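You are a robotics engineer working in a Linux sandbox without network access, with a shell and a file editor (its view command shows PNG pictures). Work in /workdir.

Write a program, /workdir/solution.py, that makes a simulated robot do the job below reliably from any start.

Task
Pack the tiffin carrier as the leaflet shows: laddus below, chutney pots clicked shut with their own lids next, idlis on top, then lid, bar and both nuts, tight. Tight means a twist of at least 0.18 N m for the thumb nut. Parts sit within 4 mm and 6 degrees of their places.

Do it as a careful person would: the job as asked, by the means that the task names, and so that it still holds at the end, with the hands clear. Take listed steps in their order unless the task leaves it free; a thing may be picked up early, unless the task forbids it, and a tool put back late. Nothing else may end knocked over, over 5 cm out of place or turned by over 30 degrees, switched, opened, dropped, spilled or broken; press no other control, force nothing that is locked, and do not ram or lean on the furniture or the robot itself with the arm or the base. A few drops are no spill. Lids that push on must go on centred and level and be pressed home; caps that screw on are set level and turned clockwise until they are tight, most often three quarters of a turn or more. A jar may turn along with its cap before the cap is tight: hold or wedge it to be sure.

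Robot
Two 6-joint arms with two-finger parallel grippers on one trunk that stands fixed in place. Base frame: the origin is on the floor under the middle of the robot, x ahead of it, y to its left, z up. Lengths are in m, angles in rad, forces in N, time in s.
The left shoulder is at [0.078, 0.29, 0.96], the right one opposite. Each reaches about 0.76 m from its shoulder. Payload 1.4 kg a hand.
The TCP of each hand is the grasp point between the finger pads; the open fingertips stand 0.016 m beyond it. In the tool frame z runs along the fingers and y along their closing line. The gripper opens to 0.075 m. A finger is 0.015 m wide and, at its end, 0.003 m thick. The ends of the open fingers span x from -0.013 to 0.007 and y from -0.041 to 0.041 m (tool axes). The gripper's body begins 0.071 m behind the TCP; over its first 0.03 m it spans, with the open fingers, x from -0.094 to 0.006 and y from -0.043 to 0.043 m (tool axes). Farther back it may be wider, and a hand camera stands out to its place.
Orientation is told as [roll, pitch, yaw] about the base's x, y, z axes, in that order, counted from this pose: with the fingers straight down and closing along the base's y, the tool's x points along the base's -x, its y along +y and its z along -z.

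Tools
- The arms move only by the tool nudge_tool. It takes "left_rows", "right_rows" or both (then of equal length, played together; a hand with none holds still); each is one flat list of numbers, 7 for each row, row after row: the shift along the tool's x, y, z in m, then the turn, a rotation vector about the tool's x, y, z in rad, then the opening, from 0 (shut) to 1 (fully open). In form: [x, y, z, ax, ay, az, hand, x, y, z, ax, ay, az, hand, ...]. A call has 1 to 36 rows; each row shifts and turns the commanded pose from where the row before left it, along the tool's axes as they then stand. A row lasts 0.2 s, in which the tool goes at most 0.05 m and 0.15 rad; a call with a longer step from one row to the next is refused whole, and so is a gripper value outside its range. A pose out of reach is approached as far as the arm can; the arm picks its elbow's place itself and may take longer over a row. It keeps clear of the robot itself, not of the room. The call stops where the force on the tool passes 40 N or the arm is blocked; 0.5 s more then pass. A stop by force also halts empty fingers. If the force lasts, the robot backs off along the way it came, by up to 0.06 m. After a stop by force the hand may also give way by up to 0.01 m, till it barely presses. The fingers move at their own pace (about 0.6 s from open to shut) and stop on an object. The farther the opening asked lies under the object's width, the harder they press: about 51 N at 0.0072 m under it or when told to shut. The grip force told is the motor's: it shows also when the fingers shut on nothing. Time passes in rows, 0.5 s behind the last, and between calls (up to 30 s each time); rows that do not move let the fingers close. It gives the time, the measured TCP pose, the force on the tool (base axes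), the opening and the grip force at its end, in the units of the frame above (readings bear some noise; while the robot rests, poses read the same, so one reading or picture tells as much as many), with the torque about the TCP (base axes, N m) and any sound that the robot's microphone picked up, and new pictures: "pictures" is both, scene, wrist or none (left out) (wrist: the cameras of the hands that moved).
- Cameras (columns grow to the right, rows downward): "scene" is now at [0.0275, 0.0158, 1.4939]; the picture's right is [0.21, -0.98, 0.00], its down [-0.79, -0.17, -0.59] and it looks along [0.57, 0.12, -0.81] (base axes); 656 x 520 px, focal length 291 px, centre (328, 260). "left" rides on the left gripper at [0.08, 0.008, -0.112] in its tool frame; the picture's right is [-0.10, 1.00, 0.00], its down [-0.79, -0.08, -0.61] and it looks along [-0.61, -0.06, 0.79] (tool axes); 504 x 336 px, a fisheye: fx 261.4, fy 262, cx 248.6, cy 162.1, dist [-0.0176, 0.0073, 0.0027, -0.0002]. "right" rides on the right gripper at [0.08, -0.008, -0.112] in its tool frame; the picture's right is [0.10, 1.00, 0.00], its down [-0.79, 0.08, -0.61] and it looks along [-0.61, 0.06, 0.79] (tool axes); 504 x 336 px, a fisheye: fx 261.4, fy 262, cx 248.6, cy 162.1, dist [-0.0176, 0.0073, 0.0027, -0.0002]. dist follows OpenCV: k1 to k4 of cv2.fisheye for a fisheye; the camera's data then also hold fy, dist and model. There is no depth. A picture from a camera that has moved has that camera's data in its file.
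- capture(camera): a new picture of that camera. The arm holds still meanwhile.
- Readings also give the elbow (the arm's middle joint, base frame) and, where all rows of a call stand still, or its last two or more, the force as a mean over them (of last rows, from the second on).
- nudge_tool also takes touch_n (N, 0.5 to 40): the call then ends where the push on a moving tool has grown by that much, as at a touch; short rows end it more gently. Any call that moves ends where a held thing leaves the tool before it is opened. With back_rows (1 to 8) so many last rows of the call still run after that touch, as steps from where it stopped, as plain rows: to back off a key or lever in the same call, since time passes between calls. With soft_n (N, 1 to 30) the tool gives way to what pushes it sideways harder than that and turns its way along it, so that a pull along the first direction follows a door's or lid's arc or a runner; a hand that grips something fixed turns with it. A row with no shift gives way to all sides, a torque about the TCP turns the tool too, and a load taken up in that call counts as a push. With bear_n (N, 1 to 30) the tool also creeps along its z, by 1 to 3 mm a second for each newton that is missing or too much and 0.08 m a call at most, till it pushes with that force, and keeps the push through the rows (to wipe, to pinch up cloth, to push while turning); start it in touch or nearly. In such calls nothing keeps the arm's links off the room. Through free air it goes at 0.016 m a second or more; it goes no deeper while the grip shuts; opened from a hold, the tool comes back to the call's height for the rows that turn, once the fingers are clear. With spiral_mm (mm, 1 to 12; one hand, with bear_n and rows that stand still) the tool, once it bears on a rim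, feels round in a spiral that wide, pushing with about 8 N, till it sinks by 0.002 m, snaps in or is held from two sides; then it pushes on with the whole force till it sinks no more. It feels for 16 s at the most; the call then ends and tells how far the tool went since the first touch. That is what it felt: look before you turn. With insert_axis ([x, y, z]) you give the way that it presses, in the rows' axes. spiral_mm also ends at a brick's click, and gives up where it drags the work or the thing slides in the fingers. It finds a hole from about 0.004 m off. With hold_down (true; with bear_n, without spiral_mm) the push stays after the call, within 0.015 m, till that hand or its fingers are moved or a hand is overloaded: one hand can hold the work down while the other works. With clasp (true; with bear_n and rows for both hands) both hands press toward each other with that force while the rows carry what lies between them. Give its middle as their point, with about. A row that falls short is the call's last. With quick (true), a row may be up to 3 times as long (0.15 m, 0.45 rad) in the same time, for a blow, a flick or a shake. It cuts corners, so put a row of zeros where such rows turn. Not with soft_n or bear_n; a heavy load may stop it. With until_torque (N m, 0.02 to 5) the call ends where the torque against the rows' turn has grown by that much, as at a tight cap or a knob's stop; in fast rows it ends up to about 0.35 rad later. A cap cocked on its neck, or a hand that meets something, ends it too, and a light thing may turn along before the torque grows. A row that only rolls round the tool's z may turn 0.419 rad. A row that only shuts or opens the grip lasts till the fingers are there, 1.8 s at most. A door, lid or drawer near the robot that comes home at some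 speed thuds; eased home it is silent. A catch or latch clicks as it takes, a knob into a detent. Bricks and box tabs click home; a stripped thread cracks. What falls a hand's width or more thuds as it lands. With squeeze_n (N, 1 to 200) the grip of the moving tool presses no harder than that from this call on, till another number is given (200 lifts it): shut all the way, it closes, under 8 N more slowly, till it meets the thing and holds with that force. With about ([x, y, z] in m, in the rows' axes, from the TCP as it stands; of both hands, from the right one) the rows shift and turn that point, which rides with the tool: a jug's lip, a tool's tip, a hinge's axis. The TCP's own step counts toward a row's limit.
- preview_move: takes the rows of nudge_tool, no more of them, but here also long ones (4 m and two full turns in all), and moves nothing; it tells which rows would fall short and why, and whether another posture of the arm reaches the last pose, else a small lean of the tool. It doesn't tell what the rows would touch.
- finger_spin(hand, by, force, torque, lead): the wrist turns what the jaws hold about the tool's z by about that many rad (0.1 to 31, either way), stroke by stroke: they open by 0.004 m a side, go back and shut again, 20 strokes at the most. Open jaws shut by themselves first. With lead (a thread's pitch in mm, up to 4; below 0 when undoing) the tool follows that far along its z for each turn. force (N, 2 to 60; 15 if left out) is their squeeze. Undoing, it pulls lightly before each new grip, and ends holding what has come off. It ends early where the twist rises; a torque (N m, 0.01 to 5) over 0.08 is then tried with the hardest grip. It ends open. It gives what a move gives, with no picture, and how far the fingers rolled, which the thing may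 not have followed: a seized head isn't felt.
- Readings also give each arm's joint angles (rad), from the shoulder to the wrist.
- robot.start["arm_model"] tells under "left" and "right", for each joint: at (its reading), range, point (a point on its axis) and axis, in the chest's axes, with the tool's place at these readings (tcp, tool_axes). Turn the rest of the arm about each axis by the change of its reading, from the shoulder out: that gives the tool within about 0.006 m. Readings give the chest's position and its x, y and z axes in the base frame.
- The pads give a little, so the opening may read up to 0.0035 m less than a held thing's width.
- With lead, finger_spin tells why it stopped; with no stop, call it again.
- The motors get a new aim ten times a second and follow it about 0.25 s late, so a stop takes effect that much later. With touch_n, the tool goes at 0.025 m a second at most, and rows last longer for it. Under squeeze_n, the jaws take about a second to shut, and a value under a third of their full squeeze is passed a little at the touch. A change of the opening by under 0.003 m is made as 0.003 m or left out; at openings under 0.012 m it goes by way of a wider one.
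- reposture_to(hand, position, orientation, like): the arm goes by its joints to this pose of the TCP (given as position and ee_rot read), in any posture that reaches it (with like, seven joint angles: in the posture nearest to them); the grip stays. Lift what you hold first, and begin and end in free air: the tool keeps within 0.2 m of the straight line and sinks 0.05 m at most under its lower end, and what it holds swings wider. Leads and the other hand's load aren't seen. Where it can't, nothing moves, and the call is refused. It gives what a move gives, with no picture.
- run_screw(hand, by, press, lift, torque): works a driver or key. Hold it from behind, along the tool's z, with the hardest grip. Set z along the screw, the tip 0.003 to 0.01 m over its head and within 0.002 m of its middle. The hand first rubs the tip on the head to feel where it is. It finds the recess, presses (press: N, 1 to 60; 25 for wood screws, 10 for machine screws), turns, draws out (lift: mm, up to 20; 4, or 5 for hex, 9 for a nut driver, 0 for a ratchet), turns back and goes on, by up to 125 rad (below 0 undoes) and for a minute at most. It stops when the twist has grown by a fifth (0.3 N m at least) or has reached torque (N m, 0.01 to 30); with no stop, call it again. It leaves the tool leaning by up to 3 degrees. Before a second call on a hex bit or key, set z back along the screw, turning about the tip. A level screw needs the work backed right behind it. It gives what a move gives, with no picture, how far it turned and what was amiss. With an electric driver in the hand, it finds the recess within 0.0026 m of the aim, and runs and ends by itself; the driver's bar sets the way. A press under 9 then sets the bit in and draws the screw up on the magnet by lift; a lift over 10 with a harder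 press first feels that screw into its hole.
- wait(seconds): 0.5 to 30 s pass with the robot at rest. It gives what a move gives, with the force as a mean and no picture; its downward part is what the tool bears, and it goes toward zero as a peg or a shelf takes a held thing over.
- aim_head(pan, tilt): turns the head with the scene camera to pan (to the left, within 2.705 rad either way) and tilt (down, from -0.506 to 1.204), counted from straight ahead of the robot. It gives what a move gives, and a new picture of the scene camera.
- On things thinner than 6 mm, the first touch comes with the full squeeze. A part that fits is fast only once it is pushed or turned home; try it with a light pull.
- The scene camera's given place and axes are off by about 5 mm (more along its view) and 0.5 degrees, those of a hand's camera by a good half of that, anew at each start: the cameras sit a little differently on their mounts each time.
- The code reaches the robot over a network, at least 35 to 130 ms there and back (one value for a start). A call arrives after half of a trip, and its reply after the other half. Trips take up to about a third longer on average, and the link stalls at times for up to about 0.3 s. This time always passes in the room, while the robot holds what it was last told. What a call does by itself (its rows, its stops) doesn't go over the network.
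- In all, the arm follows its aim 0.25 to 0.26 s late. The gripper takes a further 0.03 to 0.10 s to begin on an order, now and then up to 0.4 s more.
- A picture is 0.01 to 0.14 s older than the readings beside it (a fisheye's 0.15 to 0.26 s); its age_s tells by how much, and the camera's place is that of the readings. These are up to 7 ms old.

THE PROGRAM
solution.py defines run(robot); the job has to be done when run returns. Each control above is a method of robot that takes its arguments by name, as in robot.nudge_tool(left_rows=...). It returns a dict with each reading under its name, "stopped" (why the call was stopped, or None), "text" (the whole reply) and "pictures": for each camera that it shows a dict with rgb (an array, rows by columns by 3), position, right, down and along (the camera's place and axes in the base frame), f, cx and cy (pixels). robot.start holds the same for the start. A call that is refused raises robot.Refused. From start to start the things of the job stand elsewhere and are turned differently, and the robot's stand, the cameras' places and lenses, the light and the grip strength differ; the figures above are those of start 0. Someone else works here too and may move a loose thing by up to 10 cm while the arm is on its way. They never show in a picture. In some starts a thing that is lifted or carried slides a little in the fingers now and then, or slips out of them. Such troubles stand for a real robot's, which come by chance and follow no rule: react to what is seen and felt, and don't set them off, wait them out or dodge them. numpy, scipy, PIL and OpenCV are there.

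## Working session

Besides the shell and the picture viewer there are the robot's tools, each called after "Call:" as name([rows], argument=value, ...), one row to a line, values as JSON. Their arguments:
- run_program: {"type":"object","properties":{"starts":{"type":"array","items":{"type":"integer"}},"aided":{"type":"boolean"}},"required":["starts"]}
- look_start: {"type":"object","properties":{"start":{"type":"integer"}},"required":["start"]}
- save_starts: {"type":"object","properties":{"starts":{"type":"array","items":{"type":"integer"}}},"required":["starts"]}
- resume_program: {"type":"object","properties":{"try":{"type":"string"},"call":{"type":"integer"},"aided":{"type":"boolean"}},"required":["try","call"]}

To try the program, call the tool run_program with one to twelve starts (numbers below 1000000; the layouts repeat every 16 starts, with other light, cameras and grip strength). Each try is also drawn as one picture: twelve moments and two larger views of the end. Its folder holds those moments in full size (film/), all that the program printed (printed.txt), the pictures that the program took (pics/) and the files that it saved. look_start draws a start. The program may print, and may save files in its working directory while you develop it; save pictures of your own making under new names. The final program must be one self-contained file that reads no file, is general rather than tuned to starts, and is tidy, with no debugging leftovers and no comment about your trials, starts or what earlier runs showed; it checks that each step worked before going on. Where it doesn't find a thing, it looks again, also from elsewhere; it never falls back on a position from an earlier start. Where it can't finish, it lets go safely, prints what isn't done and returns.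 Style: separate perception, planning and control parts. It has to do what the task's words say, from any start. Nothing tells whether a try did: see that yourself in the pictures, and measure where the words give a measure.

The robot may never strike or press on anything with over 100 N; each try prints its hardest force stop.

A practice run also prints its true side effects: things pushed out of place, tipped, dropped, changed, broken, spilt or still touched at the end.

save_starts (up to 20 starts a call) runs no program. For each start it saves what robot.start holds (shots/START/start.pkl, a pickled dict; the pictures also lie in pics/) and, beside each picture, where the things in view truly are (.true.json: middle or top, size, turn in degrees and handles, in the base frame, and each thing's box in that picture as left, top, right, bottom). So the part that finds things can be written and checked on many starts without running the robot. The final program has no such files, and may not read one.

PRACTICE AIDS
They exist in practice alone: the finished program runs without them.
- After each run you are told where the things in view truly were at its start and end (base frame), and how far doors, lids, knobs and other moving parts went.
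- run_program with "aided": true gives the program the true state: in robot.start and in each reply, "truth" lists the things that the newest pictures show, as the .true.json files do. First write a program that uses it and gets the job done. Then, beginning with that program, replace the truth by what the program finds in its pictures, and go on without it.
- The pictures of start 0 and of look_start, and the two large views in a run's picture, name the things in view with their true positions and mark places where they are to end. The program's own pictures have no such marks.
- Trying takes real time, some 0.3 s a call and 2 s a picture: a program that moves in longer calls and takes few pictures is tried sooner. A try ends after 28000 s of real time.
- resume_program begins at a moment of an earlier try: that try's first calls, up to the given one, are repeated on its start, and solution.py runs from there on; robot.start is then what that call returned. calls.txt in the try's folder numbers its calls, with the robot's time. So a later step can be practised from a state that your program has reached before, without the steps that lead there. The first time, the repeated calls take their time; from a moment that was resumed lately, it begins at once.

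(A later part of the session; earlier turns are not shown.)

```bash
cd /workdir && cat src/d_picture.py src/e_world.py | cut -c1-200 | head -c 29500
```

```text
# =====================================================================================
# Perception 1: single pictures. Finds the edges of a part and fits its pose to them.
# =====================================================================================

SHADES = {"orange": (0.7, 0.0, -0.7), "pale": (0.0, 0.7, -0.7), "green": (-0.5, 0.8, -0.3),
          "red": (0.8, -0.4, -0.4), "purple": (-0.5, -0.3, 0.8), "dark": (-0.4, -0.3, -0.7)}
SHADE_ROW = {name: i for i, name in enumerate([*SHADES, "steel", "shiny"])}
GLARE_ROW = len(SHADE_ROW)
TRAY_RGB = np.array([105.0, 92.0, 141.0])
HUES = {"purple": (0.13, 0.40), "wood": (0.33, -0.25), "orange": (0.56, -0.85), "red": (0.95, 0.0),
        "green": (-0.45, -0.5), "grey": (0.0, 0.0)}     # log of red and of blue over green
LEAST_CONTRAST = np.array([5.0, 2.5, 3.0, 4.0, 6.0, 7.0, 2.5, 2.5])   # of an edge, for each shade
PIXEL_NOISE = 0.5


def joined(edges):
    points, along, out = (np.vstack([edge[i] for edge in edges]) for i in range(3))
    return points, along, out, np.concatenate([np.full(len(edge[0]), SHADE_ROW[edge[3]]) for edge in edges])


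def hidden(points, eye, cans, margin):
    """Which points cannot be seen from the eye because a can, grown by the margin, is in the way."""
    if len(cans) == 0:
        return np.zeros(len(points), bool)
    d = (eye - points)[:, None]
    o = points[:, None, :2] - cans[:, :2]
    a, b, c = (d[..., :2] ** 2).sum(-1) + 1e-12, (o * d[..., :2]).sum(-1), (o ** 2).sum(-1)

    def crossing(radius):
        root = np.sqrt(np.maximum(b * b - a * (c - np.maximum(radius, 0) ** 2), 0))
        return (-b - root) / a, (-b + root) / a

    rise = np.maximum(d[..., 2], 1e-6)
    first, last = crossing(cans[:, 3] + margin)
    first = np.maximum(np.maximum(first, (cans[:, 4] - margin - points[:, 2:]) / rise), 0)
    last = np.minimum(np.minimum(last, (cans[:, 5] + margin - points[:, 2:]) / rise), 1)
    bore_first, bore_last = crossing(np.where(cans[:, 2] > 0, cans[:, 2] - margin, 0))
    return ((first < last) & ~((first >= bore_first) & (last <= bore_last))).any(1)


def colour_gains(shot):
    """Gains that give the trays their usual colour, and the number of pixels they rest on."""
    rgb = cv2.GaussianBlur(np.asarray(shot["rgb"], np.float32)[..., :3], (0, 0), 1.5)
    r, g, b = np.moveaxis(np.log(rgb + 6), 2, 0)
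    purple = (r + b - 2 * g > 0.3) & (b > r) & (g > 3.5)
    if purple.sum() < 500:
        return np.ones(3), 0
    return TRAY_RGB / np.median(rgb[purple], 0), int(purple.sum())


class Picture:
    def __init__(self, camera, shot, gains):
        self.camera = camera
        self.stated = camera_pose(shot)
        self.focal = np.array([shot["f"], shot.get("fy", shot["f"])], float)
        self.centre = np.array([shot["cx"], shot["cy"]], float)
        self.fisheye = shot.get("dist")
        self.rgb = cv2.GaussianBlur(np.asarray(shot["rgb"], np.float32)[..., :3], (0, 0), 0.7) * np.float32(gains)
        chroma = np.linalg.norm(self.rgb - self.rgb.mean(2, keepdims=True), axis=2)
        level = (self.rgb / np.float32(gains)).mean(2)
        glare = 0.45 * np.log(level + 20) + 0.4 * np.clip((level - 230) / 20, 0, 1)     # px by which bright things swell
        self.shades = np.vstack([self.rgb @ np.float32(v) for v in SHADES.values()] + [-chroma, -chroma, glare])
        self.free = np.zeros(self.rgb.shape[:2], np.uint8)
        self.free[3:-3, 3:-3] = 1
        if self.fisheye is not None:
            v, u = np.indices(self.free.shape)
            self.free[np.hypot(u - self.centre[0], v - self.centre[1]) > self.focal[0]] = 0

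    def lens(self, angle):
        square, k = np.minimum(angle ** 2, 2.5), self.fisheye
        return 1 + square * (k[0] + square * (k[1] + square * (k[2] + square * k[3])))

    def pixel(self, points):
        """Pixels of points that are given in the camera's frame."""
        if self.fisheye is None:
            return points[..., :2] / np.maximum(points[..., 2:], 1e-3) * self.focal + self.centre
        r = np.hypot(points[..., 0], points[..., 1]) + 1e-12
        angle = np.arctan2(r, points[..., 2])
        return points[..., :2] * (angle * self.lens(angle) / r)[..., None] * self.focal + self.centre

    def ray(self, pixels):
        m = (np.asarray(pixels, float) - self.centre) / self.focal
        if self.fisheye is None:
            return unit(np.concatenate([m, np.ones_like(m[..., :1])], -1))
        angle = r = np.linalg.norm(m, axis=-1) + 1e-12
        for _ in range(4):
            angle = r / self.lens(angle)
        return np.concatenate([m * (np.sin(angle) / r)[..., None], np.cos(angle)[..., None]], -1)

    def cover(self, spheres, margin):
        """Marks what lies behind these spheres (camera's frame) as out of sight."""
        distance = np.linalg.norm(spheres[:, :3], axis=1)
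        near = (spheres[:, 2] > 0.25 * distance) & (distance > 1.3 * spheres[:, 3])
        sizes = self.focal[0] * spheres[:, 3] / (distance if self.fisheye is not None else np.abs(spheres[:, 2]) + 1e-6)
        for at, size in zip(self.pixel(spheres[near, :3]), sizes[near]):
            cv2.circle(self.free, (int(round(at[0])), int(round(at[1]))), int(1.05 * size + margin), 0, -1)

    def index(self, pixels):
        return tuple(np.clip(np.round(pixels[..., i]), 0, self.free.shape[1 - i] - 1).astype(int) for i in (1, 0))

    def is_free(self, pixels):
        return self.free[self.index(pixels)] > 0

    def has_colour(self, pixels, colour):
        rgb = self.rgb[self.index(pixels)]
        level, logs = rgb.mean(-1), np.log(rgb + 6)
        hue = logs[..., [0, 2]] - logs[..., 1:2]
        nearest = np.array(list(HUES))[np.linalg.norm(hue[..., None, :] - list(HUES.values()), axis=-1).argmin(-1)]
        if colour == "white":
            return (nearest == "grey") & (level > 115)
        if colour == "black":
            return ((nearest == "grey") | (nearest == "purple")) & (level < 60)
        return nearest == colour

    def line_strength(self, points, across):
        """How clearly a thin line runs through these points (camera's frame)."""
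        at = [self.pixel(points + k * across) for k in (-0.003, -0.0007, 0.0007, 0.003)]
        levels = np.log(np.array([self.rgb[self.index(a)].mean(-1) + 10 for a in at]))
        return np.abs(np.diff(levels, axis=0)).sum(0) - np.abs(levels[0] - levels[3]), self.is_free(at[1])

    def shade_at(self, pixels, rows):
        rows_each = self.free.shape[0]
        v = np.clip(pixels[..., 1], 0, rows_each - 1) + rows * rows_each
        return cv2.remap(self.shades, np.float32(pixels[..., 0]), np.float32(v), cv2.INTER_LINEAR,
                         borderMode=cv2.BORDER_REPLICATE)

    def project_edges(self, points, along, out):
        """Pixels, tangents and outward normals of edge points given in the camera's frame."""
        at = self.pixel(points)
        tangent = unit(self.pixel(points + 1e-4 * along) - at)
        normal = tangent[..., ::-1] * [1, -1]
        normal *= np.sign((normal * (self.pixel(points + 1e-4 * out) - at)).sum(-1, keepdims=True) + 1e-15)
        return at, tangent, normal

    def falls(self, scan, tangent, rows):
        """How fast a shade falls outward along each scan line."""
        profile = sum(self.shade_at(scan + k * tangent[:, None], rows) for k in (-1.2, 0.0, 1.2)) / 3
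        return (profile[:, :-4] - profile[:, 4:]) / 2

    @staticmethod
    def best_peaks(fall, least, steps, weights):
        before, middle, after = fall[:, :-2], fall[:, 1:-1], fall[:, 2:]
        score = np.where((middle >= before) & (middle > after) & (middle > least), middle, 0) * weights
        best = np.arange(len(fall)), score.argmax(1)
        fine = 0.25 * (before - after)[best] / np.minimum((before - 2 * middle + after)[best], -1e-6)
        return steps[best[1]] + fine, score[best] > 0

    def seek_edges(self, at, tangent, normal, rows, reach, lenient=True):
        """How far outward the best edge lies from each pixel, within reach; NaN where there is none.
        If lenient, a step in brightness will do where a coloured part has its own colour behind it."""
        steps = np.arange(-reach - 1.5, reach + 1.6, 0.5)
        scan, steps = at[:, None] + steps[:, None] * normal[:, None], steps[3:-3]
        weights = self.is_free(scan[:, 3:-3]) * np.exp(-0.5 * (steps / reach) ** 2)
        fall, bright = self.falls(scan, tangent, rows[:, None]), 110 * np.abs(self.falls(scan, tangent, GLARE_ROW))
        fall = np.where(rows[:, None] == SHADE_ROW["shiny"], np.hypot(np.maximum(fall, 0), bright), fall)
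        offset, found = self.best_peaks(fall, LEAST_CONTRAST[rows, None], steps, weights)
        grey_offset, on_grey = self.best_peaks(bright, 2.5, steps, weights)
        on_grey &= ~found & ((rows == SHADE_ROW["steel"]) & (reach < 3.6) | (rows < SHADE_ROW["purple"]) & lenient)
        offset, found = np.where(on_grey, grey_offset, offset), found | on_grey
        inner, outer = self.shade_at(at[:, None] + (offset[:, None] + [-2.5, 2.5])[..., None] * normal[:, None], GLARE_ROW).T
        return np.where(found, offset - (inner - outer), np.nan)


def rough_tray_pose(picture, guess, doubt):
    """The pose near a poor guess that has purple inside the tray's rim and wood round it, and its doubt."""
    points, _, out, _ = joined(Tray().outline(None))
    pixels = np.moveaxis(np.indices(picture.free.shape)[::-1], 0, -1)
    signs = (np.float32(picture.has_colour(pixels, "purple")) - picture.has_colour(pixels, "wood")) * picture.free
    dice, best, spread = np.random.default_rng(0), np.zeros(6), 1.5 * doubt
    for margin in (0.024, 0.016, 0.010, 0.007, 0.005, 0.004):
        offs = dice.multivariate_normal(best, spread, 700, check_valid="ignore")
        R = Rotation.from_rotvec(offs[:, 3:]).as_matrix().transpose(0, 2, 1)
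        scores = -0.002 * (offs @ np.linalg.pinv(doubt) * offs).sum(1)
        for k in (-1.0, -0.4, 0.4, 1.0):
            seen = apply(guess, (points + k * margin * out) @ R + offs[:, None, :3])
            scores -= np.sign(k) * signs[picture.index(picture.pixel(seen))].mean(1) / 4
        elite = offs[np.argsort(-scores)[:35]]
        best, spread = elite.mean(0), 1.5 * np.cov(elite.T) + 0.002 * doubt
    return guess @ small_move(best), spread + 0.01 * doubt


class Sighting:
    """The pose of a part in the camera's frame, fitted to its edges in one picture."""

    def __init__(self, picture, part, guess, doubt, shown, lenient=True):
        self.pose, self.support, self.share = guess, 0, 0.0
        self.expected = 0
        reach = None
        while reach != 2.0:
            R = self.pose[:3, :3]
            points, along, out, rows = (a[shown] for a in joined(part.outline(inverse(self.pose)[:3, 3])))
            seen = apply(self.pose, points)
            at, tangent, normal = picture.project_edges(seen, along @ R.T, out @ R.T)
            scale = picture.focal[0] / np.linalg.norm(seen, axis=1)
            if reach is None:
                reach = self.first_reach(points, scale, doubt)
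            else:
                reach = max(0.6 * reach, 2.0)
            free = picture.is_free(at)
            offset = picture.seek_edges(at, tangent, normal, rows, reach, lenient)
            found = free & ~np.isnan(offset)
            self.expected = int(free.sum())
            if found.sum() < 6:
                return
            edge = at[found] + offset[found, None] * normal[found]
            planes = unit(np.cross(picture.ray(edge), along[found] @ R.T))
            planes *= (np.sign((planes * (out[found] @ R.T)).sum(1)) * scale[found])[:, None]
            spacing = np.median(np.linalg.norm(np.diff(at, axis=0), axis=1))
            for width in (reach / 2, reach / 3, max(reach / 5, 0.6)):
                miss = (planes * apply(self.pose, points[found])).sum(1)
                local = planes @ self.pose[:3, :3]
                J = np.c_[local, np.cross(points[found], local)]
                weight = min(spacing / 3, 1.0) / (1 + (miss / (2 * width)) ** 2) ** 2 / max(width * 0.8, PIXEL_NOISE) ** 2
                H, slope = self.information(J, miss, weight, normal[found])
                moved = move_of(inverse(guess) @ self.pose)
                step = doubt @ np.linalg.solve(np.eye(6) + H @ doubt, H @ moved - slope) - moved
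                self.pose = guess @ small_move(moved + step)
        values, axes = np.linalg.eigh(H)
        sure = values > 1e-9 * values[-1]
        self.rows = (axes[:, sure] * np.sqrt(values[sure])).T
        self.rest = -(axes[:, sure] / np.sqrt(values[sure])).T @ (slope + H @ step)
        self.support = int((np.abs(miss + J @ step) < 0.8).sum())
        self.share = self.support / self.expected

    @staticmethod
    def first_reach(points, scale, doubt):
        spread = [np.trace(G @ doubt @ G.T) for G in (np.c_[np.eye(3), -skew(p)] for p in points[::7])]
        return float(np.clip(2.0 * np.sqrt(max(spread)) * np.median(scale), 3.5, 40.0))

    @staticmethod
    def information(J, miss, weight, normals):
        """Normal equations, less what a common bias of the edges or of the shape could explain."""
        bias = np.c_[0.25 * np.ones(len(J)), 0.12 * normals, J * np.r_[[0.00012] * 3, [0.002] * 3]]
        A = np.c_[J, miss]
        cross = A.T @ (bias * weight[:, None])
        M = A.T @ (A * weight[:, None]) - cross @ np.linalg.solve(np.eye(9) + bias.T @ (bias * weight[:, None]), cross.T)
        return M[:6, :6], M[:6, 6]


# =====================================================================================
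# Perception 2: the world. One Kalman filter holds the errors of both arms, of the scene
# camera and of every thing's pose, so each picture calibrates the robot as well.
# =====================================================================================

HANDS = ("left", "right")
CELL = 0.002
GOOD_SHARE = 0.5


def other_hand(hand):
    return HANDS[1 - HANDS.index(hand)]


def on_level(shift, yaw):
    """Spread of a pose that may change only by sliding on a level top."""
    return np.array([shift, shift, 0.0, 0.0, 0.0, yaw])


def all_round(shift, angle):
    return np.array([shift] * 3 + [angle] * 3)


def first_spread(part):
    spread = on_level(0.004, 0.08 if part.period else 0.0)
    spread[2] = LADDU_CUP if isinstance(part, Laddu) else 0.0
    return spread


def placed_cans(cans, T):
    cans = np.array(cans, float).reshape(-1, 6)
    feet = apply(T, cans[:, [0, 1, 4]])
    return np.c_[feet[:, :2], cans[:, 2:4], feet[:, 2], feet[:, 2] + cans[:, 5] - cans[:, 4]]


class Thing:
    def __init__(self, part, T, slot):
        self.part = part
        self.pose = T           # in the holder's tool frame while it is held, else in the base frame
        self.slot = slot
        self.holder = None
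        self.packed = False     # moves along with the frame
        self.done = False       # is where the leaflet wants it
        self.covered = False    # no longer worth looking for
        self.home = T           # where it last stood loose
        self.lost = False
        self.sight = "unseen"   # in the last picture: "seen", "missed" or "unseen"
        self.share = 0.0
        self.credit = 0         # times seen, less times missed

    def __repr__(self):
        return self.part.name

    @property
    def opening(self):
        """Of the fingers on their way to it."""
        return self.part.width + (self.part.release + 0.002 if self.packed else self.part.spare)


class World:
    def __init__(self, start):
        self.arms = {hand: ArmModel(start, hand) for hand in HANDS}
        self.slots = {"left": slice(0, 36), "right": slice(36, 72), "scene": slice(72, 78)}
        self.doubt = np.diag(np.r_[ArmModel.SPREAD, ArmModel.SPREAD, 0.005, 0.005, 0.008, [0.01] * 3] ** 2)
        self.scene_error = np.zeros(6)
        self.last_q = {hand: arm.q for hand, arm in self.arms.items()}
        self.gains = {camera: (np.ones(3), 0) for camera in self.slots}
        self.things = []

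    # ---- state ----

    def add(self, part, T, spread):
        n = len(self.doubt)
        self.things.append(Thing(part, T, slice(n, n + 6)))
        self.doubt = np.pad(self.doubt, (0, 6))
        self.doubt[n:, n:] = np.diag(spread ** 2)
        return self.things[-1]

    def remove(self, thing):
        self.things.remove(thing)
        self.doubt[thing.slot] = 0
        self.doubt[:, thing.slot] = 0

    def state(self):
        return (self.doubt.copy(), self.scene_error, [arm.errors.copy() for arm in self.arms.values()],
                [thing.pose for thing in self.things])

    def restore(self, state):
        """Forgets what was learnt since that state."""
        self.doubt, self.scene_error = state[0].copy(), state[1]
        for arm, errors in zip(self.arms.values(), state[2]):
            arm.errors = errors.copy()
        for thing, T in zip(self.things, state[3]):
            thing.pose = T

    def all(self, kind):
        return [thing for thing in self.things if isinstance(thing.part, kind)]

    def where(self, thing):
        return self.arms[thing.holder].tool() @ thing.pose if thing.holder else thing.pose

    def camera(self, picture):
        if picture.camera == "scene":
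            return picture.stated @ small_move(self.scene_error)
        return self.arms[picture.camera].camera()

    def cans(self, without=()):
        """Bulk of the things, in the base frame."""
        return np.vstack([placed_cans([], np.eye(4))] + [placed_cans(thing.part.cans(), self.where(thing))
                                                         for thing in self.things if not (thing in without or thing.lost)])

    def ground(self, point):
        """Height of the tray or table under a point."""
        for tray in self.all(Tray):
            x, y, _ = np.abs(apply(inverse(tray.pose), point))
            if x < TRAY_HALF_X and y < TRAY_HALF_Y:
                return TABLE_Z + TRAY_FLOOR
        return TABLE_Z

    def hand_motion(self, hand):
        J = np.zeros((6, len(self.doubt)))
        if hand:
            J[:, self.slots[hand]] = self.arms[hand].sensitivity()
        return J

    def camera_motion(self, picture):
        J = self.hand_motion(picture.camera if picture.camera in HANDS else None)
        last = self.slots[picture.camera].stop
        J[:, last - 6:last] = adjoint(self.camera(picture))
        return J

    def relative_motion(self, thing, motion):
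        """How a thing moves (in its own frame) with the state, against something that has this motion."""
        J = adjoint(inverse(self.where(thing))) @ (self.hand_motion(thing.holder) - motion)
        J[:, thing.slot] += np.eye(6)
        return J

    def correct(self, x):
        for hand, arm in self.arms.items():
            arm.errors = arm.errors + x[self.slots[hand]]
        self.scene_error = self.scene_error + x[self.slots["scene"]]
        for thing in self.things:
            thing.pose = thing.pose @ small_move(x[thing.slot])

    def loosen(self, things, spread, about_pose=None):
        """These things may have moved together by so much, in the axes of a pose (else of the first)."""
        about_pose = self.where(things[0]) if about_pose is None else about_pose
        G = np.zeros((len(self.doubt), 6))
        for thing in things:
            G[thing.slot] = adjoint(inverse(self.where(thing)) @ about_pose) * spread
        self.doubt += G @ G.T

    def group(self, thing):
        return [thing] + [other for other in self.things if thing.packed and other.packed and other is not thing]

    def hand_over(self, thing, holder):
        """Lets a thing ride with a hand, or with the table if the holder is None."""
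        T, J = self.where(thing), self.relative_motion(thing, self.hand_motion(holder))
        self.doubt[thing.slot] = J @ self.doubt
        self.doubt[:, thing.slot] = self.doubt @ J.T
        thing.holder = holder
        thing.pose = inverse(self.arms[holder].tool()) @ T if holder else T

    def put(self, thing, T, spread, on=None):
        """Sets a thing's pose (base frame) afresh; if it rests on another, it shares that one's doubt."""
        thing.pose, thing.holder, thing.lost = T, None, False
        thing.packed, thing.done = bool(on) or isinstance(thing.part, Frame), False
        J = np.zeros((6, len(self.doubt)))
        if on:
            J[:, on.slot] = adjoint(inverse(T) @ on.pose)
        self.doubt[thing.slot] = J @ self.doubt
        self.doubt[:, thing.slot] = self.doubt @ J.T
        self.doubt[thing.slot, thing.slot] += np.diag(spread ** 2)

    def set_down(self, thing):
        """A thing has come to stand level on the table or a tray, about under where it left the hand."""
        T = self.where(thing)
        self.put(thing, flat_pose(*T[:2, 3], self.ground(T[:3, 3]), yaw_of(T)), first_spread(thing.part))

    def let_drift(self):
        """What the arm models do not explain changes as the arms move."""
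        for hand, arm in self.arms.items():
            keep = 0.98 * np.exp(-np.linalg.norm((arm.q - self.last_q[hand]) * [3, 3, 3, 2, 2, 1]))
            index = np.arange(len(self.doubt))[self.slots[hand]][ArmModel.DRIFT]
            arm.errors[ArmModel.DRIFT] *= keep
            self.doubt[index] *= keep
            self.doubt[:, index] *= keep
            self.doubt[index, index] += (1 - keep ** 2) * ArmModel.DRIFT_SPREAD ** 2
            self.last_q[hand] = arm.q

    # ---- pictures ----

    def develop(self, camera, shot):
        """Makes a picture of a shot: colours balanced, the robot masked out."""
        (old, weight), (new, count) = self.gains[camera], colour_gains(shot)
        if count:
            self.gains[camera] = (old * weight + new * count) / (weight + count), weight + count
        picture = Picture(camera, shot, self.gains[camera][0])
        self.let_drift()
        to_camera = inverse(self.camera(picture))
        for hand, arm in self.arms.items():
            if hand == camera:
                picture.cover(carried(to_camera @ arm.tool(), hand_spheres(arm.opening)[:-len(CAMERA_BOOM)]), 4)
            else:
                picture.cover(carried(to_camera, arm.spheres()), 5)
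        return picture

    def shown(self, picture, part, T, without):
        """Which points of a part's outline are in plain view at this pose."""
        camera = self.camera(picture)
        eye = apply(inverse(T), camera[:3, 3])
        points = joined(part.outline(eye))[0]
        seen = apply(inverse(camera) @ T, points)
        shown = (seen[:, 2] > 0.02) & (np.linalg.norm(seen, axis=1) < (1.5 if picture.camera == "scene" else 0.55))
        if (shown & picture.is_free(picture.pixel(seen))).sum() < 8:
            return np.zeros(len(points), bool)
        if part.period:
            shown &= ~hidden(points, eye, np.array(part.cans()), -0.0007)
        return shown & ~hidden(apply(T, points) + 0.0015 * EZ, camera[:3, 3], self.cans(without), 0.001)

    def observe(self, picture, tries=1):
        """Fits every known thing in the picture, the surest first, and learns from each."""
        for thing in sorted(self.things, key=lambda t: (t.holder != picture.camera, -t.part.radius)):
            thing.sight = "unseen"
            if not (thing.covered or thing.lost):
                self.track(picture, thing, tries)

    def track(self, picture, thing, tries=1):
        shown = self.shown(picture, thing.part, self.where(thing), [thing])
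        if not shown.any():
            return
        J = self.relative_motion(thing, self.camera_motion(picture))
        doubt = J @ self.doubt @ J.T + np.diag(on_level(0.001, 0.015 if thing.part.period else 0.0) ** 2)
        guess = inverse(self.camera(picture)) @ self.where(thing)
        if isinstance(thing.part, Tray) and np.trace(doubt[:3, :3]) > 0.005 ** 2:
            guess, doubt = rough_tray_pose(picture, guess, doubt)
        best, dice = None, np.random.default_rng(0)
        for attempt in range(tries):
            off = dice.multivariate_normal(np.zeros(6), doubt, check_valid="ignore") * (attempt > 0)
            sighting = Sighting(picture, thing.part, guess @ small_move(off), doubt, shown)
            if best is None or sighting.support > best.support:
                best = sighting
            if best.share > 0.8:
                break
        thing.share, thing.sight = best.share, "unseen"
        if best.expected < max(12, 0.2 * len(shown)):
            return
        if best.share >= GOOD_SHARE:
            thing.sight = "seen"
            thing.credit += 1
            self.fuse(picture, thing, best)
        elif best.share < 0.35:
            thing.sight = "missed"
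            thing.credit -= 1

    def regain(self, picture, thing, spread, about_pose=None):
        """Looks for a thing in a wider range round where it should be."""
        before, sight, share = self.state(), thing.sight, thing.share
        self.loosen([thing], spread, about_pose)
        self.track(picture, thing, 10)
        if thing.sight != "seen" or thing.share < share + 0.05:
            self.restore(before)
            thing.sight, thing.share = sight, share

    def fuse(self, picture, thing, sighting):
        def linearised():
            miss = move_of(inverse(self.where(thing)) @ self.camera(picture) @ sighting.pose)
            H = sighting.rows @ self.relative_motion(thing, self.camera_motion(picture))
            return sighting.rows @ miss + sighting.rest, H, H @ self.doubt @ H.T + np.eye(len(H))

        miss, H, S = linearised()
        if miss @ np.linalg.solve(S, miss) > 30:
            if thing.holder:
                self.loosen([thing], all_round(0.002, 0.04))
            elif thing.packed:
                self.loosen(self.group(thing), on_level(0.002, 0.02))
                self.loosen([thing], all_round(0.0005, 0.005) * (not isinstance(thing.part, Frame)))
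            elif not isinstance(thing.part, Tray):
                self.loosen([thing], on_level(0.003, 0.03 if thing.part.period else 0.0))
            miss, H, S = linearised()
        noise = max(1.0, miss @ np.linalg.solve(S, miss) / 12)
        x = np.zeros(len(self.doubt))
        for _ in range(2):
            miss, H, S = linearised()
            gain = np.linalg.solve(S + (noise ** 2 - 1) * np.eye(len(H)), H @ self.doubt).T
            step = gain @ (miss + H @ x) - x
            self.correct(step)
            x += step
        self.doubt -= gain @ H @ self.doubt
        self.doubt = (self.doubt + self.doubt.T) / 2

    # ---- finding things afresh ----

    def top_view(self, picture, colour, centre, half):
        """Cells on a level through the centre: their places, which have the colour, which are in view."""
        ticks = np.arange(-half, half, CELL)
        places = (grid(ticks, ticks, [0.0]) + centre).reshape(len(ticks), len(ticks), 3)
        seen = apply(inverse(self.camera(picture)), places)
        at = picture.pixel(seen)
        free = picture.is_free(at) & (seen[..., 2] > 0.02)
        return places, np.float32(free & picture.has_colour(at, colour)), np.float32(free)

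    def find_trays(self, picture):
        """Poses of the trays that show in the picture."""
        places, purple, _ = self.top_view(picture, "purple", np.array([0.55, 0.0, TABLE_Z + TRAY_RIM]), 0.85)
        purple = cv2.morphologyEx(np.uint8(purple), cv2.MORPH_OPEN, np.ones((3, 3), np.uint8))
        labels, count = ndimage.label(ndimage.binary_closing(purple, iterations=3))
        poses = []
        for label in range(1, count + 1):
            points = np.float32(places[labels == label][:, :2])
            if len(points) * CELL ** 2 > 0.025:
                (x, y), size, angle = cv2.minAreaRect(points)
                if 0.27 < min(size) and max(size) < 0.38:
                    poses.append(flat_pose(x, y, TABLE_Z, wrap(np.radians(angle), np.pi / 2)))
        return poses

    def patches(self, picture, part, centre, half):
        """Places and turns at which a patch of the part's colour has about its shape, the best first."""
        places, coloured, free = self.top_view(picture, part.colour, centre + EZ * part.face, half + 0.09)
        cans = np.array(part.cans(), float)
        size = int((np.abs(cans[:, 0]) + cans[:, 3]).max() / CELL) + 6
        cells = grid(*[np.arange(-size, size + 1) * CELL] * 2, [0.0])
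        yaws = np.arange(0, part.period, np.pi / 18) if part.period else [0.0]
        scores = []
        for yaw in yaws:
            local = cells @ turn(EZ * yaw)
            outside = (np.linalg.norm(local[:, None, :2] - cans[:, :2], axis=2) - cans[:, 3]).min(1)
            score = 0.0
            for sign, kernel in ((1, (outside < 0) & (outside > -0.025)), (-1, (outside > 0.003) & (outside < 0.011))):
                kernel = np.float32(kernel.reshape(2 * size + 1, -1)) / kernel.sum()
                score += sign * cv2.filter2D(coloured, -1, kernel) / np.maximum(cv2.filter2D(free, -1, kernel), 0.6)
            scores.append(score)
        best = np.max(scores, 0)
        near = np.abs(places - centre)[..., :2].max(-1) < half
        peaks = np.argwhere(near & (best > 0.22) & (best >= ndimage.maximum_filter(best, 11)))
        peaks = sorted(map(tuple, peaks), key=lambda cell: -best[cell])[:10]
        return [(places[cell], yaws[np.argmax([score[cell] for score in scores])]) for cell in peaks]

    def is_vacant(self, part, T):
        return not any(self.overlaps(part, T, other.part, other.pose) for other in self.things
                       if not (other.lost or other.holder))

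    def find(self, picture, part, centre, half, level
```

```bash
cd /workdir && cat src/d_picture.py src/e_world.py | tail -c +29501
```

```text
=None):
        """Poses at which a part that is not yet known shows near a place, the clearest first."""
        level_at = self.ground if level is None else lambda point: level
        found = []
        for place, yaw in self.patches(picture, part, np.r_[centre[:2], level_at(centre)], half):
            T = flat_pose(*place[:2], level_at(place), yaw)
            if not self.is_vacant(part, T):
                continue
            camera, shown = self.camera(picture), self.shown(picture, part, T, [])
            if shown.sum() < 0.4 * len(shown):
                continue
            doubt = np.diag(np.array([0.004, 0.004, 0.001, 0.004, 0.004, 0.1 if part.period else 0.0]) ** 2)
            sighting = Sighting(picture, part, inverse(camera) @ T, doubt, shown, lenient=False)
            if sighting.share > 0.6 and sighting.expected > 0.4 * len(shown):
                T = camera @ sighting.pose
                found.append((sighting.support, flat_pose(*T[:2, 3], level_at(place), yaw_of(T))))
        return [T for _, T in sorted(found, key=lambda pair: -pair[0])]

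    def refind(self, picture, thing, half=0.13, centre=None):
        """Looks for a thing that may have been moved; the carrier moves as a whole."""
        carrying, old = thing.packed and thing.part.period, thing.pose
        group = self.group(thing) if carrying else [thing]
        for member in group:
            member.lost = True
        found = self.find(picture, thing.part, old[:3, 3] if centre is None else centre, half,
                          old[2, 3] if carrying else None)
        for member in group:
            member.lost = False
        if found:
            new = min(found[0] @ thing.part.turns(), key=lambda T: gap(T, old)[1])
            if carrying:
                for member in group:
                    member.pose = new @ inverse(old) @ member.pose
                self.loosen(group, first_spread(thing.part))
            else:
                self.put(thing, new, first_spread(thing.part))
            self.track(picture, thing)
        return bool(found)

    @staticmethod
    def overlaps(part, T, other, other_T):
        if isinstance(other, Tray) or not -other.height + 0.005 < other_T[2, 3] - T[2, 3] < part.height - 0.005:
            return False
        return any(np.linalg.norm((apply(other_T, [x, y, 0]) - T[:3, 3])[:2]) < 0.8 * (r + part.radius)
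                   for x, y, _, r, _, _ in other.cans() if not (other.height > part.height + 0.01 and r > 0.05
                                                                and T[2, 3] > other_T[2, 3] + 0.001))

    def seat_evidence(self, picture, tin):
        """Positive where a tin shows the two seats of the pots, negative where it shows dividers."""
        T = inverse(self.camera(picture)) @ self.where(tin)
        eye = inverse(T)[:3, 3]
        seats = [ring(np.array([s * SEAT_X, 0, SEAT_H]), SEAT_R, "steel", 40) for s in (1, -1)]
        walls = [line(-0.05 * a + EZ * DIVIDER_H, 0.05 * a + EZ * DIVIDER_H, b, "steel", 40) for a, b in ((EX, EY), (EY, EX))]
        means = []
        for points, _, out, _ in (joined(seats), joined(walls)):
            strength, free = picture.line_strength(apply(T, points), out @ T[:3, :3].T)
            free &= ~hidden(points, eye, np.array(tin.part.cans()), 0.001)
            if free.sum() < 20:
                return 0.0
            means.append(np.median(strength[free]))
        return float(means[0] - means[1])
```

```bash
cd /workdir && cat src/f_plan.py
```

```text
# =====================================================================================
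# Planning: room for the hand, ways between poses, viewpoints, and how to hold things.
# A hand pose is planned as x, y, z, roll, pitch, yaw (see hand_pose).
# =====================================================================================

AMPLE_ROOM = 0.03
HOVER = 0.035           # a hand stops this far above a thing to look at it
ARM_LENGTH = 0.3        # weighs a turn of the hand against a shift
TRUNK_FRONT, TRUNK_TOP = 0.10, 1.0
SIDE_ROOM = {"left": 0.25, "right": 0.10}   # how far past the outer edge of the trays an arm may swing
BACK_ROOM = 0.07                            # and how far past their far edge


def spheres_round(cans):
    """Small spheres along the lower and upper edges of cans."""
    rings = [ring(np.array([x, y, z]), r - 0.002, "", max(6, int(r / 0.0016)))[0]
             for x, y, _, r, bottom, top in cans for z in {bottom + 0.002, max(top - 0.002, bottom + 0.002)}]
    points = np.vstack(rings)
    return np.c_[points, np.full(len(points), 0.002)]


def distance_to_cans(spheres, cans):
    """Least gap between each set of spheres and the cans, which count as standing on the table."""
    flat = np.float32(spheres.reshape(-1, 4))
    gaps = np.full(len(flat), AMPLE_ROOM, np.float32)
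    index = np.arange(len(flat))
    x, y, z, r = flat.T
    for cx, cy, inner, outer, _, top in np.float32(cans[np.argsort(-cans[:, 5])]):
        low = z - r < top + AMPLE_ROOM
        if not low.all():
            index, x, y, z, r = (a[low] for a in (index, x, y, z, r))
        rho = np.sqrt((x - cx) ** 2 + (y - cy) ** 2)
        near = np.flatnonzero(rho - r < outer + AMPLE_ROOM)
        side = np.maximum(rho[near] - outer, inner - rho[near] if inner > 0 else -1)
        above = z[near] - top
        here = np.hypot(np.maximum(side, 0), np.maximum(above, 0)) + np.minimum(np.maximum(side, above), 0) - r[near]
        gaps[index[near]] = np.minimum(gaps[index[near]], here)
    return gaps.reshape(spheres.shape[:-1]).min(-1)


def screened(points, eye, spheres):
    """Which points lie behind a sphere, seen from the eye."""
    rays, centres = unit(points - eye), spheres[:, :3] - eye
    along = np.clip(rays @ centres.T, 0, np.linalg.norm(points - eye, axis=1)[:, None])
    return ((centres ** 2).sum(1) - 2 * along * (rays @ centres.T) + along ** 2 < (spheres[:, 3] + 0.004) ** 2).any(1)


def path_length(way):
    steps = np.diff(way, axis=-2)
    return np.maximum(np.linalg.norm(steps[..., :3], axis=-1), ARM_LENGTH * np.linalg.norm(steps[..., 3:], axis=-1))


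def subdivided(way, parts):
    t = (np.arange(parts) / parts)[:, None]
    legs = way[..., :-1, None, :] * (1 - t) + way[..., 1:, None, :] * t
    return np.concatenate([legs.reshape(way.shape[:-2] + (-1, 6)), way[..., -1:, :]], -2)


class Goal:
    """A place for a thing, on another thing or else in the base frame; it is reached from this far above."""

    def __init__(self, base, offset, lift, cost=0.0):
        self.base, self.offset, self.lift, self.cost = base, offset, lift, cost

    @property
    def pose(self):
        return self.base.pose @ self.offset if self.base else self.offset

    def moved(self, by):
        return Goal(self.base, self.offset @ by, self.lift, self.cost)

    def above(self, height):
        return self.pose @ pose(p=EZ * height)


class Planner:
    def __init__(self, world):
        self.world = world
        self.unknown_top = TABLE_Z + ROD_TOP     # things not found yet may stand this high
        self.dice = np.random.default_rng(0)

    def load(self, hand):
        """Spheres round what the hand holds, in its tool frame."""
        held = [thing for thing in self.world.things if thing.holder == hand]
        return np.vstack([np.zeros((0, 4))] + [carried(t.pose, spheres_round(t.part.cans())) for t in held])

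    def obstacles(self, hand, without=()):
        world = self.world
        without = [*without] + [thing for thing in world.things if thing.holder == hand]
        cans = [world.cans(without)] + [placed_cans(thing.part.fittings(), thing.pose) for thing in world.things
                                        if thing.packed and thing not in without]
        x, y = np.linspace(-1, 1, 21) * (TRAY_HALF_X - 0.006), np.linspace(-1, 1, 21) * (TRAY_HALF_Y - 0.006)
        rim = np.vstack([grid(x, y[[0, -1]], [0]), grid(x[[0, -1]], y, [0])])
        for tray in world.all(Tray):
            cans.append(np.c_[apply(tray.pose, rim)[:, :2], np.tile([0, 0.008, 0, TABLE_Z + TRAY_RIM - 0.004], (len(rim), 1))])
        cans.append([[*arm.kin.shoulder[:2], 0, 0.055, 0, 1.05] for arm in world.arms.values()])
        return np.vstack(cans)

    def room(self, hand, T, opening, cans, load=np.zeros((0, 4))):
        """For each of a stack of hand poses: the least gap to anything, and the joints' slack."""
        arm = self.world.arms[hand]
        q = arm.solve(T)
        slack, gaps = arm.kin.slack(q), np.full(T.shape[:-2], -AMPLE_ROOM)
        reached = slack > -0.2
        own = carried(T[reached], np.vstack([hand_spheres(opening), load]))
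        links = arm.link_spheres(q[reached])
        lowest = (own[..., 2] - own[..., 3]).min(-1)
        over_table = lowest - self.unknown_top
        over_table = np.where((self.unknown_top > TABLE_Z) | (over_table < 0), over_table, 3 * over_table)
        trunk = (np.maximum(own[..., 0] - TRUNK_FRONT, own[..., 2] - TRUNK_TOP) - own[..., 3]).min(-1)
        whole = np.concatenate([own[:, ::6], own[:, -len(load) - 12:], links], 1)
        gaps[reached] = np.min([distance_to_cans(own, cans), distance_to_cans(links[:, 9:], cans), over_table, trunk,
                                self.inside_bounds(whole), self.from_other_arm(hand, whole)], 0)
        return gaps, slack

    def inside_bounds(self, spheres):
        trays = np.array([tray.pose[:2, 3] for tray in self.world.all(Tray)])
        if len(trays) < 2:
            return np.full(len(spheres), AMPLE_ROOM)
        x, y, z, r = np.moveaxis(spheres, -1, 0)
        left = trays[:, 1].max() + TRAY_HALF_Y + SIDE_ROOM["left"] - y
        right = y - (trays[:, 1].min() - TRAY_HALF_Y - SIDE_ROOM["right"])
        back = trays[:, 0].max() + TRAY_HALF_X + BACK_ROOM - x
        return (np.minimum(np.minimum(left, right), back) - r).min(-1) + 0.02

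    def from_other_arm(self, hand, spheres):
        other = self.world.arms[other_hand(hand)].spheres()
        other = np.vstack([other[:-30:5], other[-30:]])
        gaps = np.full(len(spheres), AMPLE_ROOM)
        near = np.flatnonzero(np.abs(spheres[..., 1, None] - np.percentile(other[:, 1], [0, 50, 100])).min((1, 2)) < 0.14)
        for chunk in np.array_split(near, len(near) // 200 + 1):
            part = spheres[chunk]
            squares = ((part[..., :3] ** 2).sum(-1)[..., None] + (other[:, :3] ** 2).sum(-1)
                       - 2 * part[..., :3] @ other[:, :3].T)
            gaps[chunk] = (np.sqrt(np.abs(squares)) - part[..., 3:] - other[:, 3]).min((1, 2), initial=1.0) - 0.01
        return gaps

    def route(self, hand, goal, opening):
        """Corners of a clear way from where the hand is to the goal; a load is kept about level."""
        ends = np.array([hand_coordinates(self.world.arms[hand].tool()), hand_coordinates(goal)])
        cans, load = self.obstacles(hand), self.load(hand)
        end_gaps, end_slack = self.room(hand, hand_pose(ends), opening, cans, load)
        if end_slack[1] < -0.02:
            raise Setback(f"the {hand} hand cannot reach that far")
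        end_slack = np.maximum(end_slack, -0.05)

        def fault(ways, parts):
            poses = subdivided(ways, parts)
            gaps, slack = self.room(hand, hand_pose(poses), opening, cans, load)
            away = [np.linalg.norm(poses[..., :3] - end[:3], axis=-1) for end in ends]
            wanted = np.minimum(np.minimum(*(g - 0.002 + 0.2 * d for g, d in zip(end_gaps, away))), 0.018)
            return np.maximum((wanted - gaps).max(-1), 0) + 0.4 * np.maximum(min(0.06, *end_slack) - 0.005 - slack.min(-1), 0)

        if fault(ends[None], 30)[0] == 0:
            return ends
        middle = ends + [[0.15], [-0.15]] * (ends[1] - ends[0]) + [0, 0, 0.03, 0, 0, 0]
        spread = np.tile([0.06, 0.05, 0.05, 0.0, 0.05 if len(load) else 0.2, 0.3], (2, 1))
        best, least = None, np.inf
        for round_ in range(9):
            corners = middle + spread * self.dice.normal(size=(50, 2, 6)) * self.dice.uniform(0.2, 1.2, (50, 1, 1))
            ways = np.concatenate([np.tile(ends[:1], (50, 1, 1)), corners, np.tile(ends[1:], (50, 1, 1))], 1)
            faults = fault(ways, 10)
            costs = 40 * faults + path_length(ways).sum(-1)
            order = np.argsort(costs)
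            if costs[order[0]] < least:
                best, least, left_over = ways[order[0]], costs[order[0]], faults[order[0]]
            if left_over == 0 and round_ >= 1:
                break
            middle, spread = (best[1:3] + corners[order[:5]].mean(0)) / 2, spread * 0.85
        if left_over > 0.008:
            raise Setback(f"the {hand} hand finds no clear way")
        return best

    def timed(self, hand, way, opening, pace):
        """One pose for each row: slow where there is little room and toward the ends."""
        dense = subdivided(way, 24)
        along = np.r_[0, np.cumsum(path_length(dense))]
        gaps = self.room(hand, hand_pose(dense), opening, self.obstacles(hand), self.load(hand))[0]
        limits = np.clip(gaps, min(0.006, pace), pace)
        limits = (limits + 0.4 * np.abs(along[:, None] - along)).min(1)
        marks = [0.0]
        while marks[-1] < along[-1]:
            ease = min(0.004 + 0.7 * marks[-1], 0.0012 + 0.55 * (along[-1] - marks[-1]))
            marks.append(min(marks[-1] + min(np.interp(marks[-1], along, limits), ease), along[-1]))
        return hand_pose(np.array([np.interp(marks[1:] or [0.0], along, column) for column in dense.T]).T)

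    def poses_facing(self, hand, point, distances, opening, n=1200):
        """Hand poses with room round them, drawn at random, from which its camera looks toward a point."""
        arm, draw = self.world.arms[hand], self.dice.uniform
        outward = bearing(point - arm.kin.shoulder)
        R = (about(2, outward + draw(-0.4, 0.4, n)) @ about(1, -draw(-0.2, 0.6, n))
             @ about(0, draw(-0.25, 0.25, n)) @ about(2, draw(-1.3, 1.3, n)) @ FINGERS_DOWN)
        rays = unit([-0.33, 0, 0.94]) * draw(*distances, (n, 1))
        T = np.tile(np.eye(4), (n, 1, 1))
        T[:, :3, :3] = R
        T[:, :3, 3] = point - (R @ (arm.mount()[:3, 3] + rays)[..., None])[..., 0]
        T = T[(arm.slack(T) > 0.1) & ((R @ unit(rays)[..., None])[:, 2, 0] < -0.35)]
        return T[self.room(hand, T, opening, self.obstacles(hand), self.load(hand))[0] > 0.025]

    def clearest(self, hand, T, things, opening):
        """Of a stack of hand poses, the one with room round it from which most of these things show."""
        world, arm = self.world, self.world.arms[hand]
        if len(T) == 0:
            return None
        gaps, slack = self.room(hand, T, opening, self.obstacles(hand), self.load(hand))
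        held = [thing for thing in world.things if thing.holder == hand]
        standing = world.cans(held + [thing for thing in things if not thing.part.period])

        def shown(tool):
            camera, count = tool @ arm.mount(), 0
            spheres = carried(tool, hand_spheres(opening)[:-len(CAMERA_BOOM)])
            cans = np.vstack([standing] + [placed_cans(thing.part.cans(), tool @ thing.pose) for thing in held])
            for thing in things:
                points = apply(thing.pose, joined(thing.part.outline(apply(inverse(thing.pose), camera[:3, 3])))[0])
                count += ((np.abs(unit(apply(inverse(camera), points))[:, :2]) < (0.75, 0.55)).all(1)
                          & ~screened(points, camera[:3, 3], spheres)
                          & ~hidden(points + 0.001 * EZ, camera[:3, 3], cans, -0.0007)).sum()
            return count

        return max(T[(gaps > 0.012) & (slack > 0.05)], key=shown, default=None)

    def viewpoints(self, hand, point, distances, count, opening=MAX_OPENING):
        """Hand poses, as unlike each other as may be, from which its camera has a point in plain view."""
        arm, T = self.world.arms[hand], self.poses_facing(hand, point, distances, opening)
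        if len(T) == 0:
            return []
        q = arm.solve(T) * [2, 2, 2, 1.5, 1.5, 0.7]
        chosen = [np.linalg.norm(q - np.median(q, 0), axis=1).argmin()]
        while len(chosen) < count:
            chosen.append(np.linalg.norm(q[:, None] - q[chosen], axis=2).min(1).argmax())
        tour = chosen[:1]
        while set(chosen) - set(tour):
            tour.append(min(set(chosen) - set(tour), key=lambda i: np.linalg.norm(q[i] - q[tour[-1]])))
        return list(T[tour])

    def ease(self, hand, T, opening, cans, lift, lean=0.1):
        """How well poses suit the hand, as a gap in m: room round it, and reach there and lifted, where it may lean."""
        arm = self.world.arms[hand]
        raised = T.copy()
        raised[..., 2, 3] += lift
        q = arm.solve(T)
        ease = 0.1 * np.minimum(arm.kin.slack(q), arm.slack(raised) + 0.02 + lean) - 0.001
        fit = ease > 0
        ease[fit] = np.minimum(ease[fit], self.room(hand, T[fit], opening, cans)[0])
        awkward = 0.0003 * np.nan_to_num(4 * q[..., 4] ** 2 + q[..., 5] ** 2) + 0.014 * (1 + T[..., 2, 2])
        return np.minimum(ease, 0.009 + 0.1 * ease) - awkward * np.clip(ease / 0.01, 0.2, 1.0)

    def goal_ease(self, hand, part, goal, holds, without=()):
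        """Ease of each hold at a goal, for each turn of the part."""
        T = goal.pose @ part.turns()[:, None] @ holds
        cans, lean = self.obstacles(hand, without), 0.0 if part.hole is not None else 0.1
        return self.ease(hand, T, part.width + part.release, cans, goal.lift, lean) - goal.cost

    def best_hold(self, hand, things, goals):
        """The ease, the thing and the hold (in its frame) that suit the hand best for one of the goals."""
        part, choices = things[0].part, []
        holds, turns = part.holds(), part.turns()
        at_goal = np.max([self.goal_ease(hand, part, goal, holds, things).max(0) for goal in goals], 0)
        for thing in things:
            at_start = self.ease(hand, thing.pose @ turns[:, None] @ holds, thing.opening, self.obstacles(hand, [thing]), HOVER)
            ease = -0.003 * np.logaddexp(-at_start.max(0) / 0.003, -at_goal / 0.003)
            best = ease.argmax()
            choices.append((ease[best], thing, turns[at_start[:, best].argmax()] @ holds[best]))
        return max(choices, key=lambda choice: choice[0])

    def best_push(self, hand, top, without):
        """The pose of the shut hand that has its fingertips' corner on a point, to push it down."""
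        T = hand_pose(grid([top[0]], [top[1]], [top[2]], [0], [-0.2, -0.3, -0.4], np.arange(24) * np.pi / 12))
        T = T @ pose(p=-FINGERTIP[0])
        return T[self.ease(hand, T, 0.0, self.obstacles(hand, without), HOVER).argmax()]

    def stroke(self, hand, place, hold, opening, without=()):
        """The longest clockwise turn that a hand can make round a place: the place's pose at its start, and its angle."""
        outward = bearing(place - self.world.arms[hand].kin.shoulder) - hand_coordinates(hold)[5]
        T = np.array([flat_pose(*place, outward + yaw) for yaw in np.linspace(-1.7, 1.7, 69)])
        gaps, slack = self.room(hand, T @ hold, opening, self.obstacles(hand, without))
        runs = ndimage.label((gaps > 0.002) & (slack > 0.12))[0]
        longest = np.flatnonzero(runs == np.bincount(runs, runs > 0).argmax())
        return T[longest[-1]], 0.05 * (len(longest) - 1) * runs.any()

    def best_goal(self, hand, thing, goals):
        """The goal for a held thing, and its turn there, that suit the hand best."""
        ease = np.array([self.goal_ease(hand, thing.part, goal, inverse(thing.pose)[None])[:, 0] for goal in goals])
        i, j = np.unravel_index(ease.argmax(), ease.shape)
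        return goals[i].moved(thing.part.turns()[j])
```

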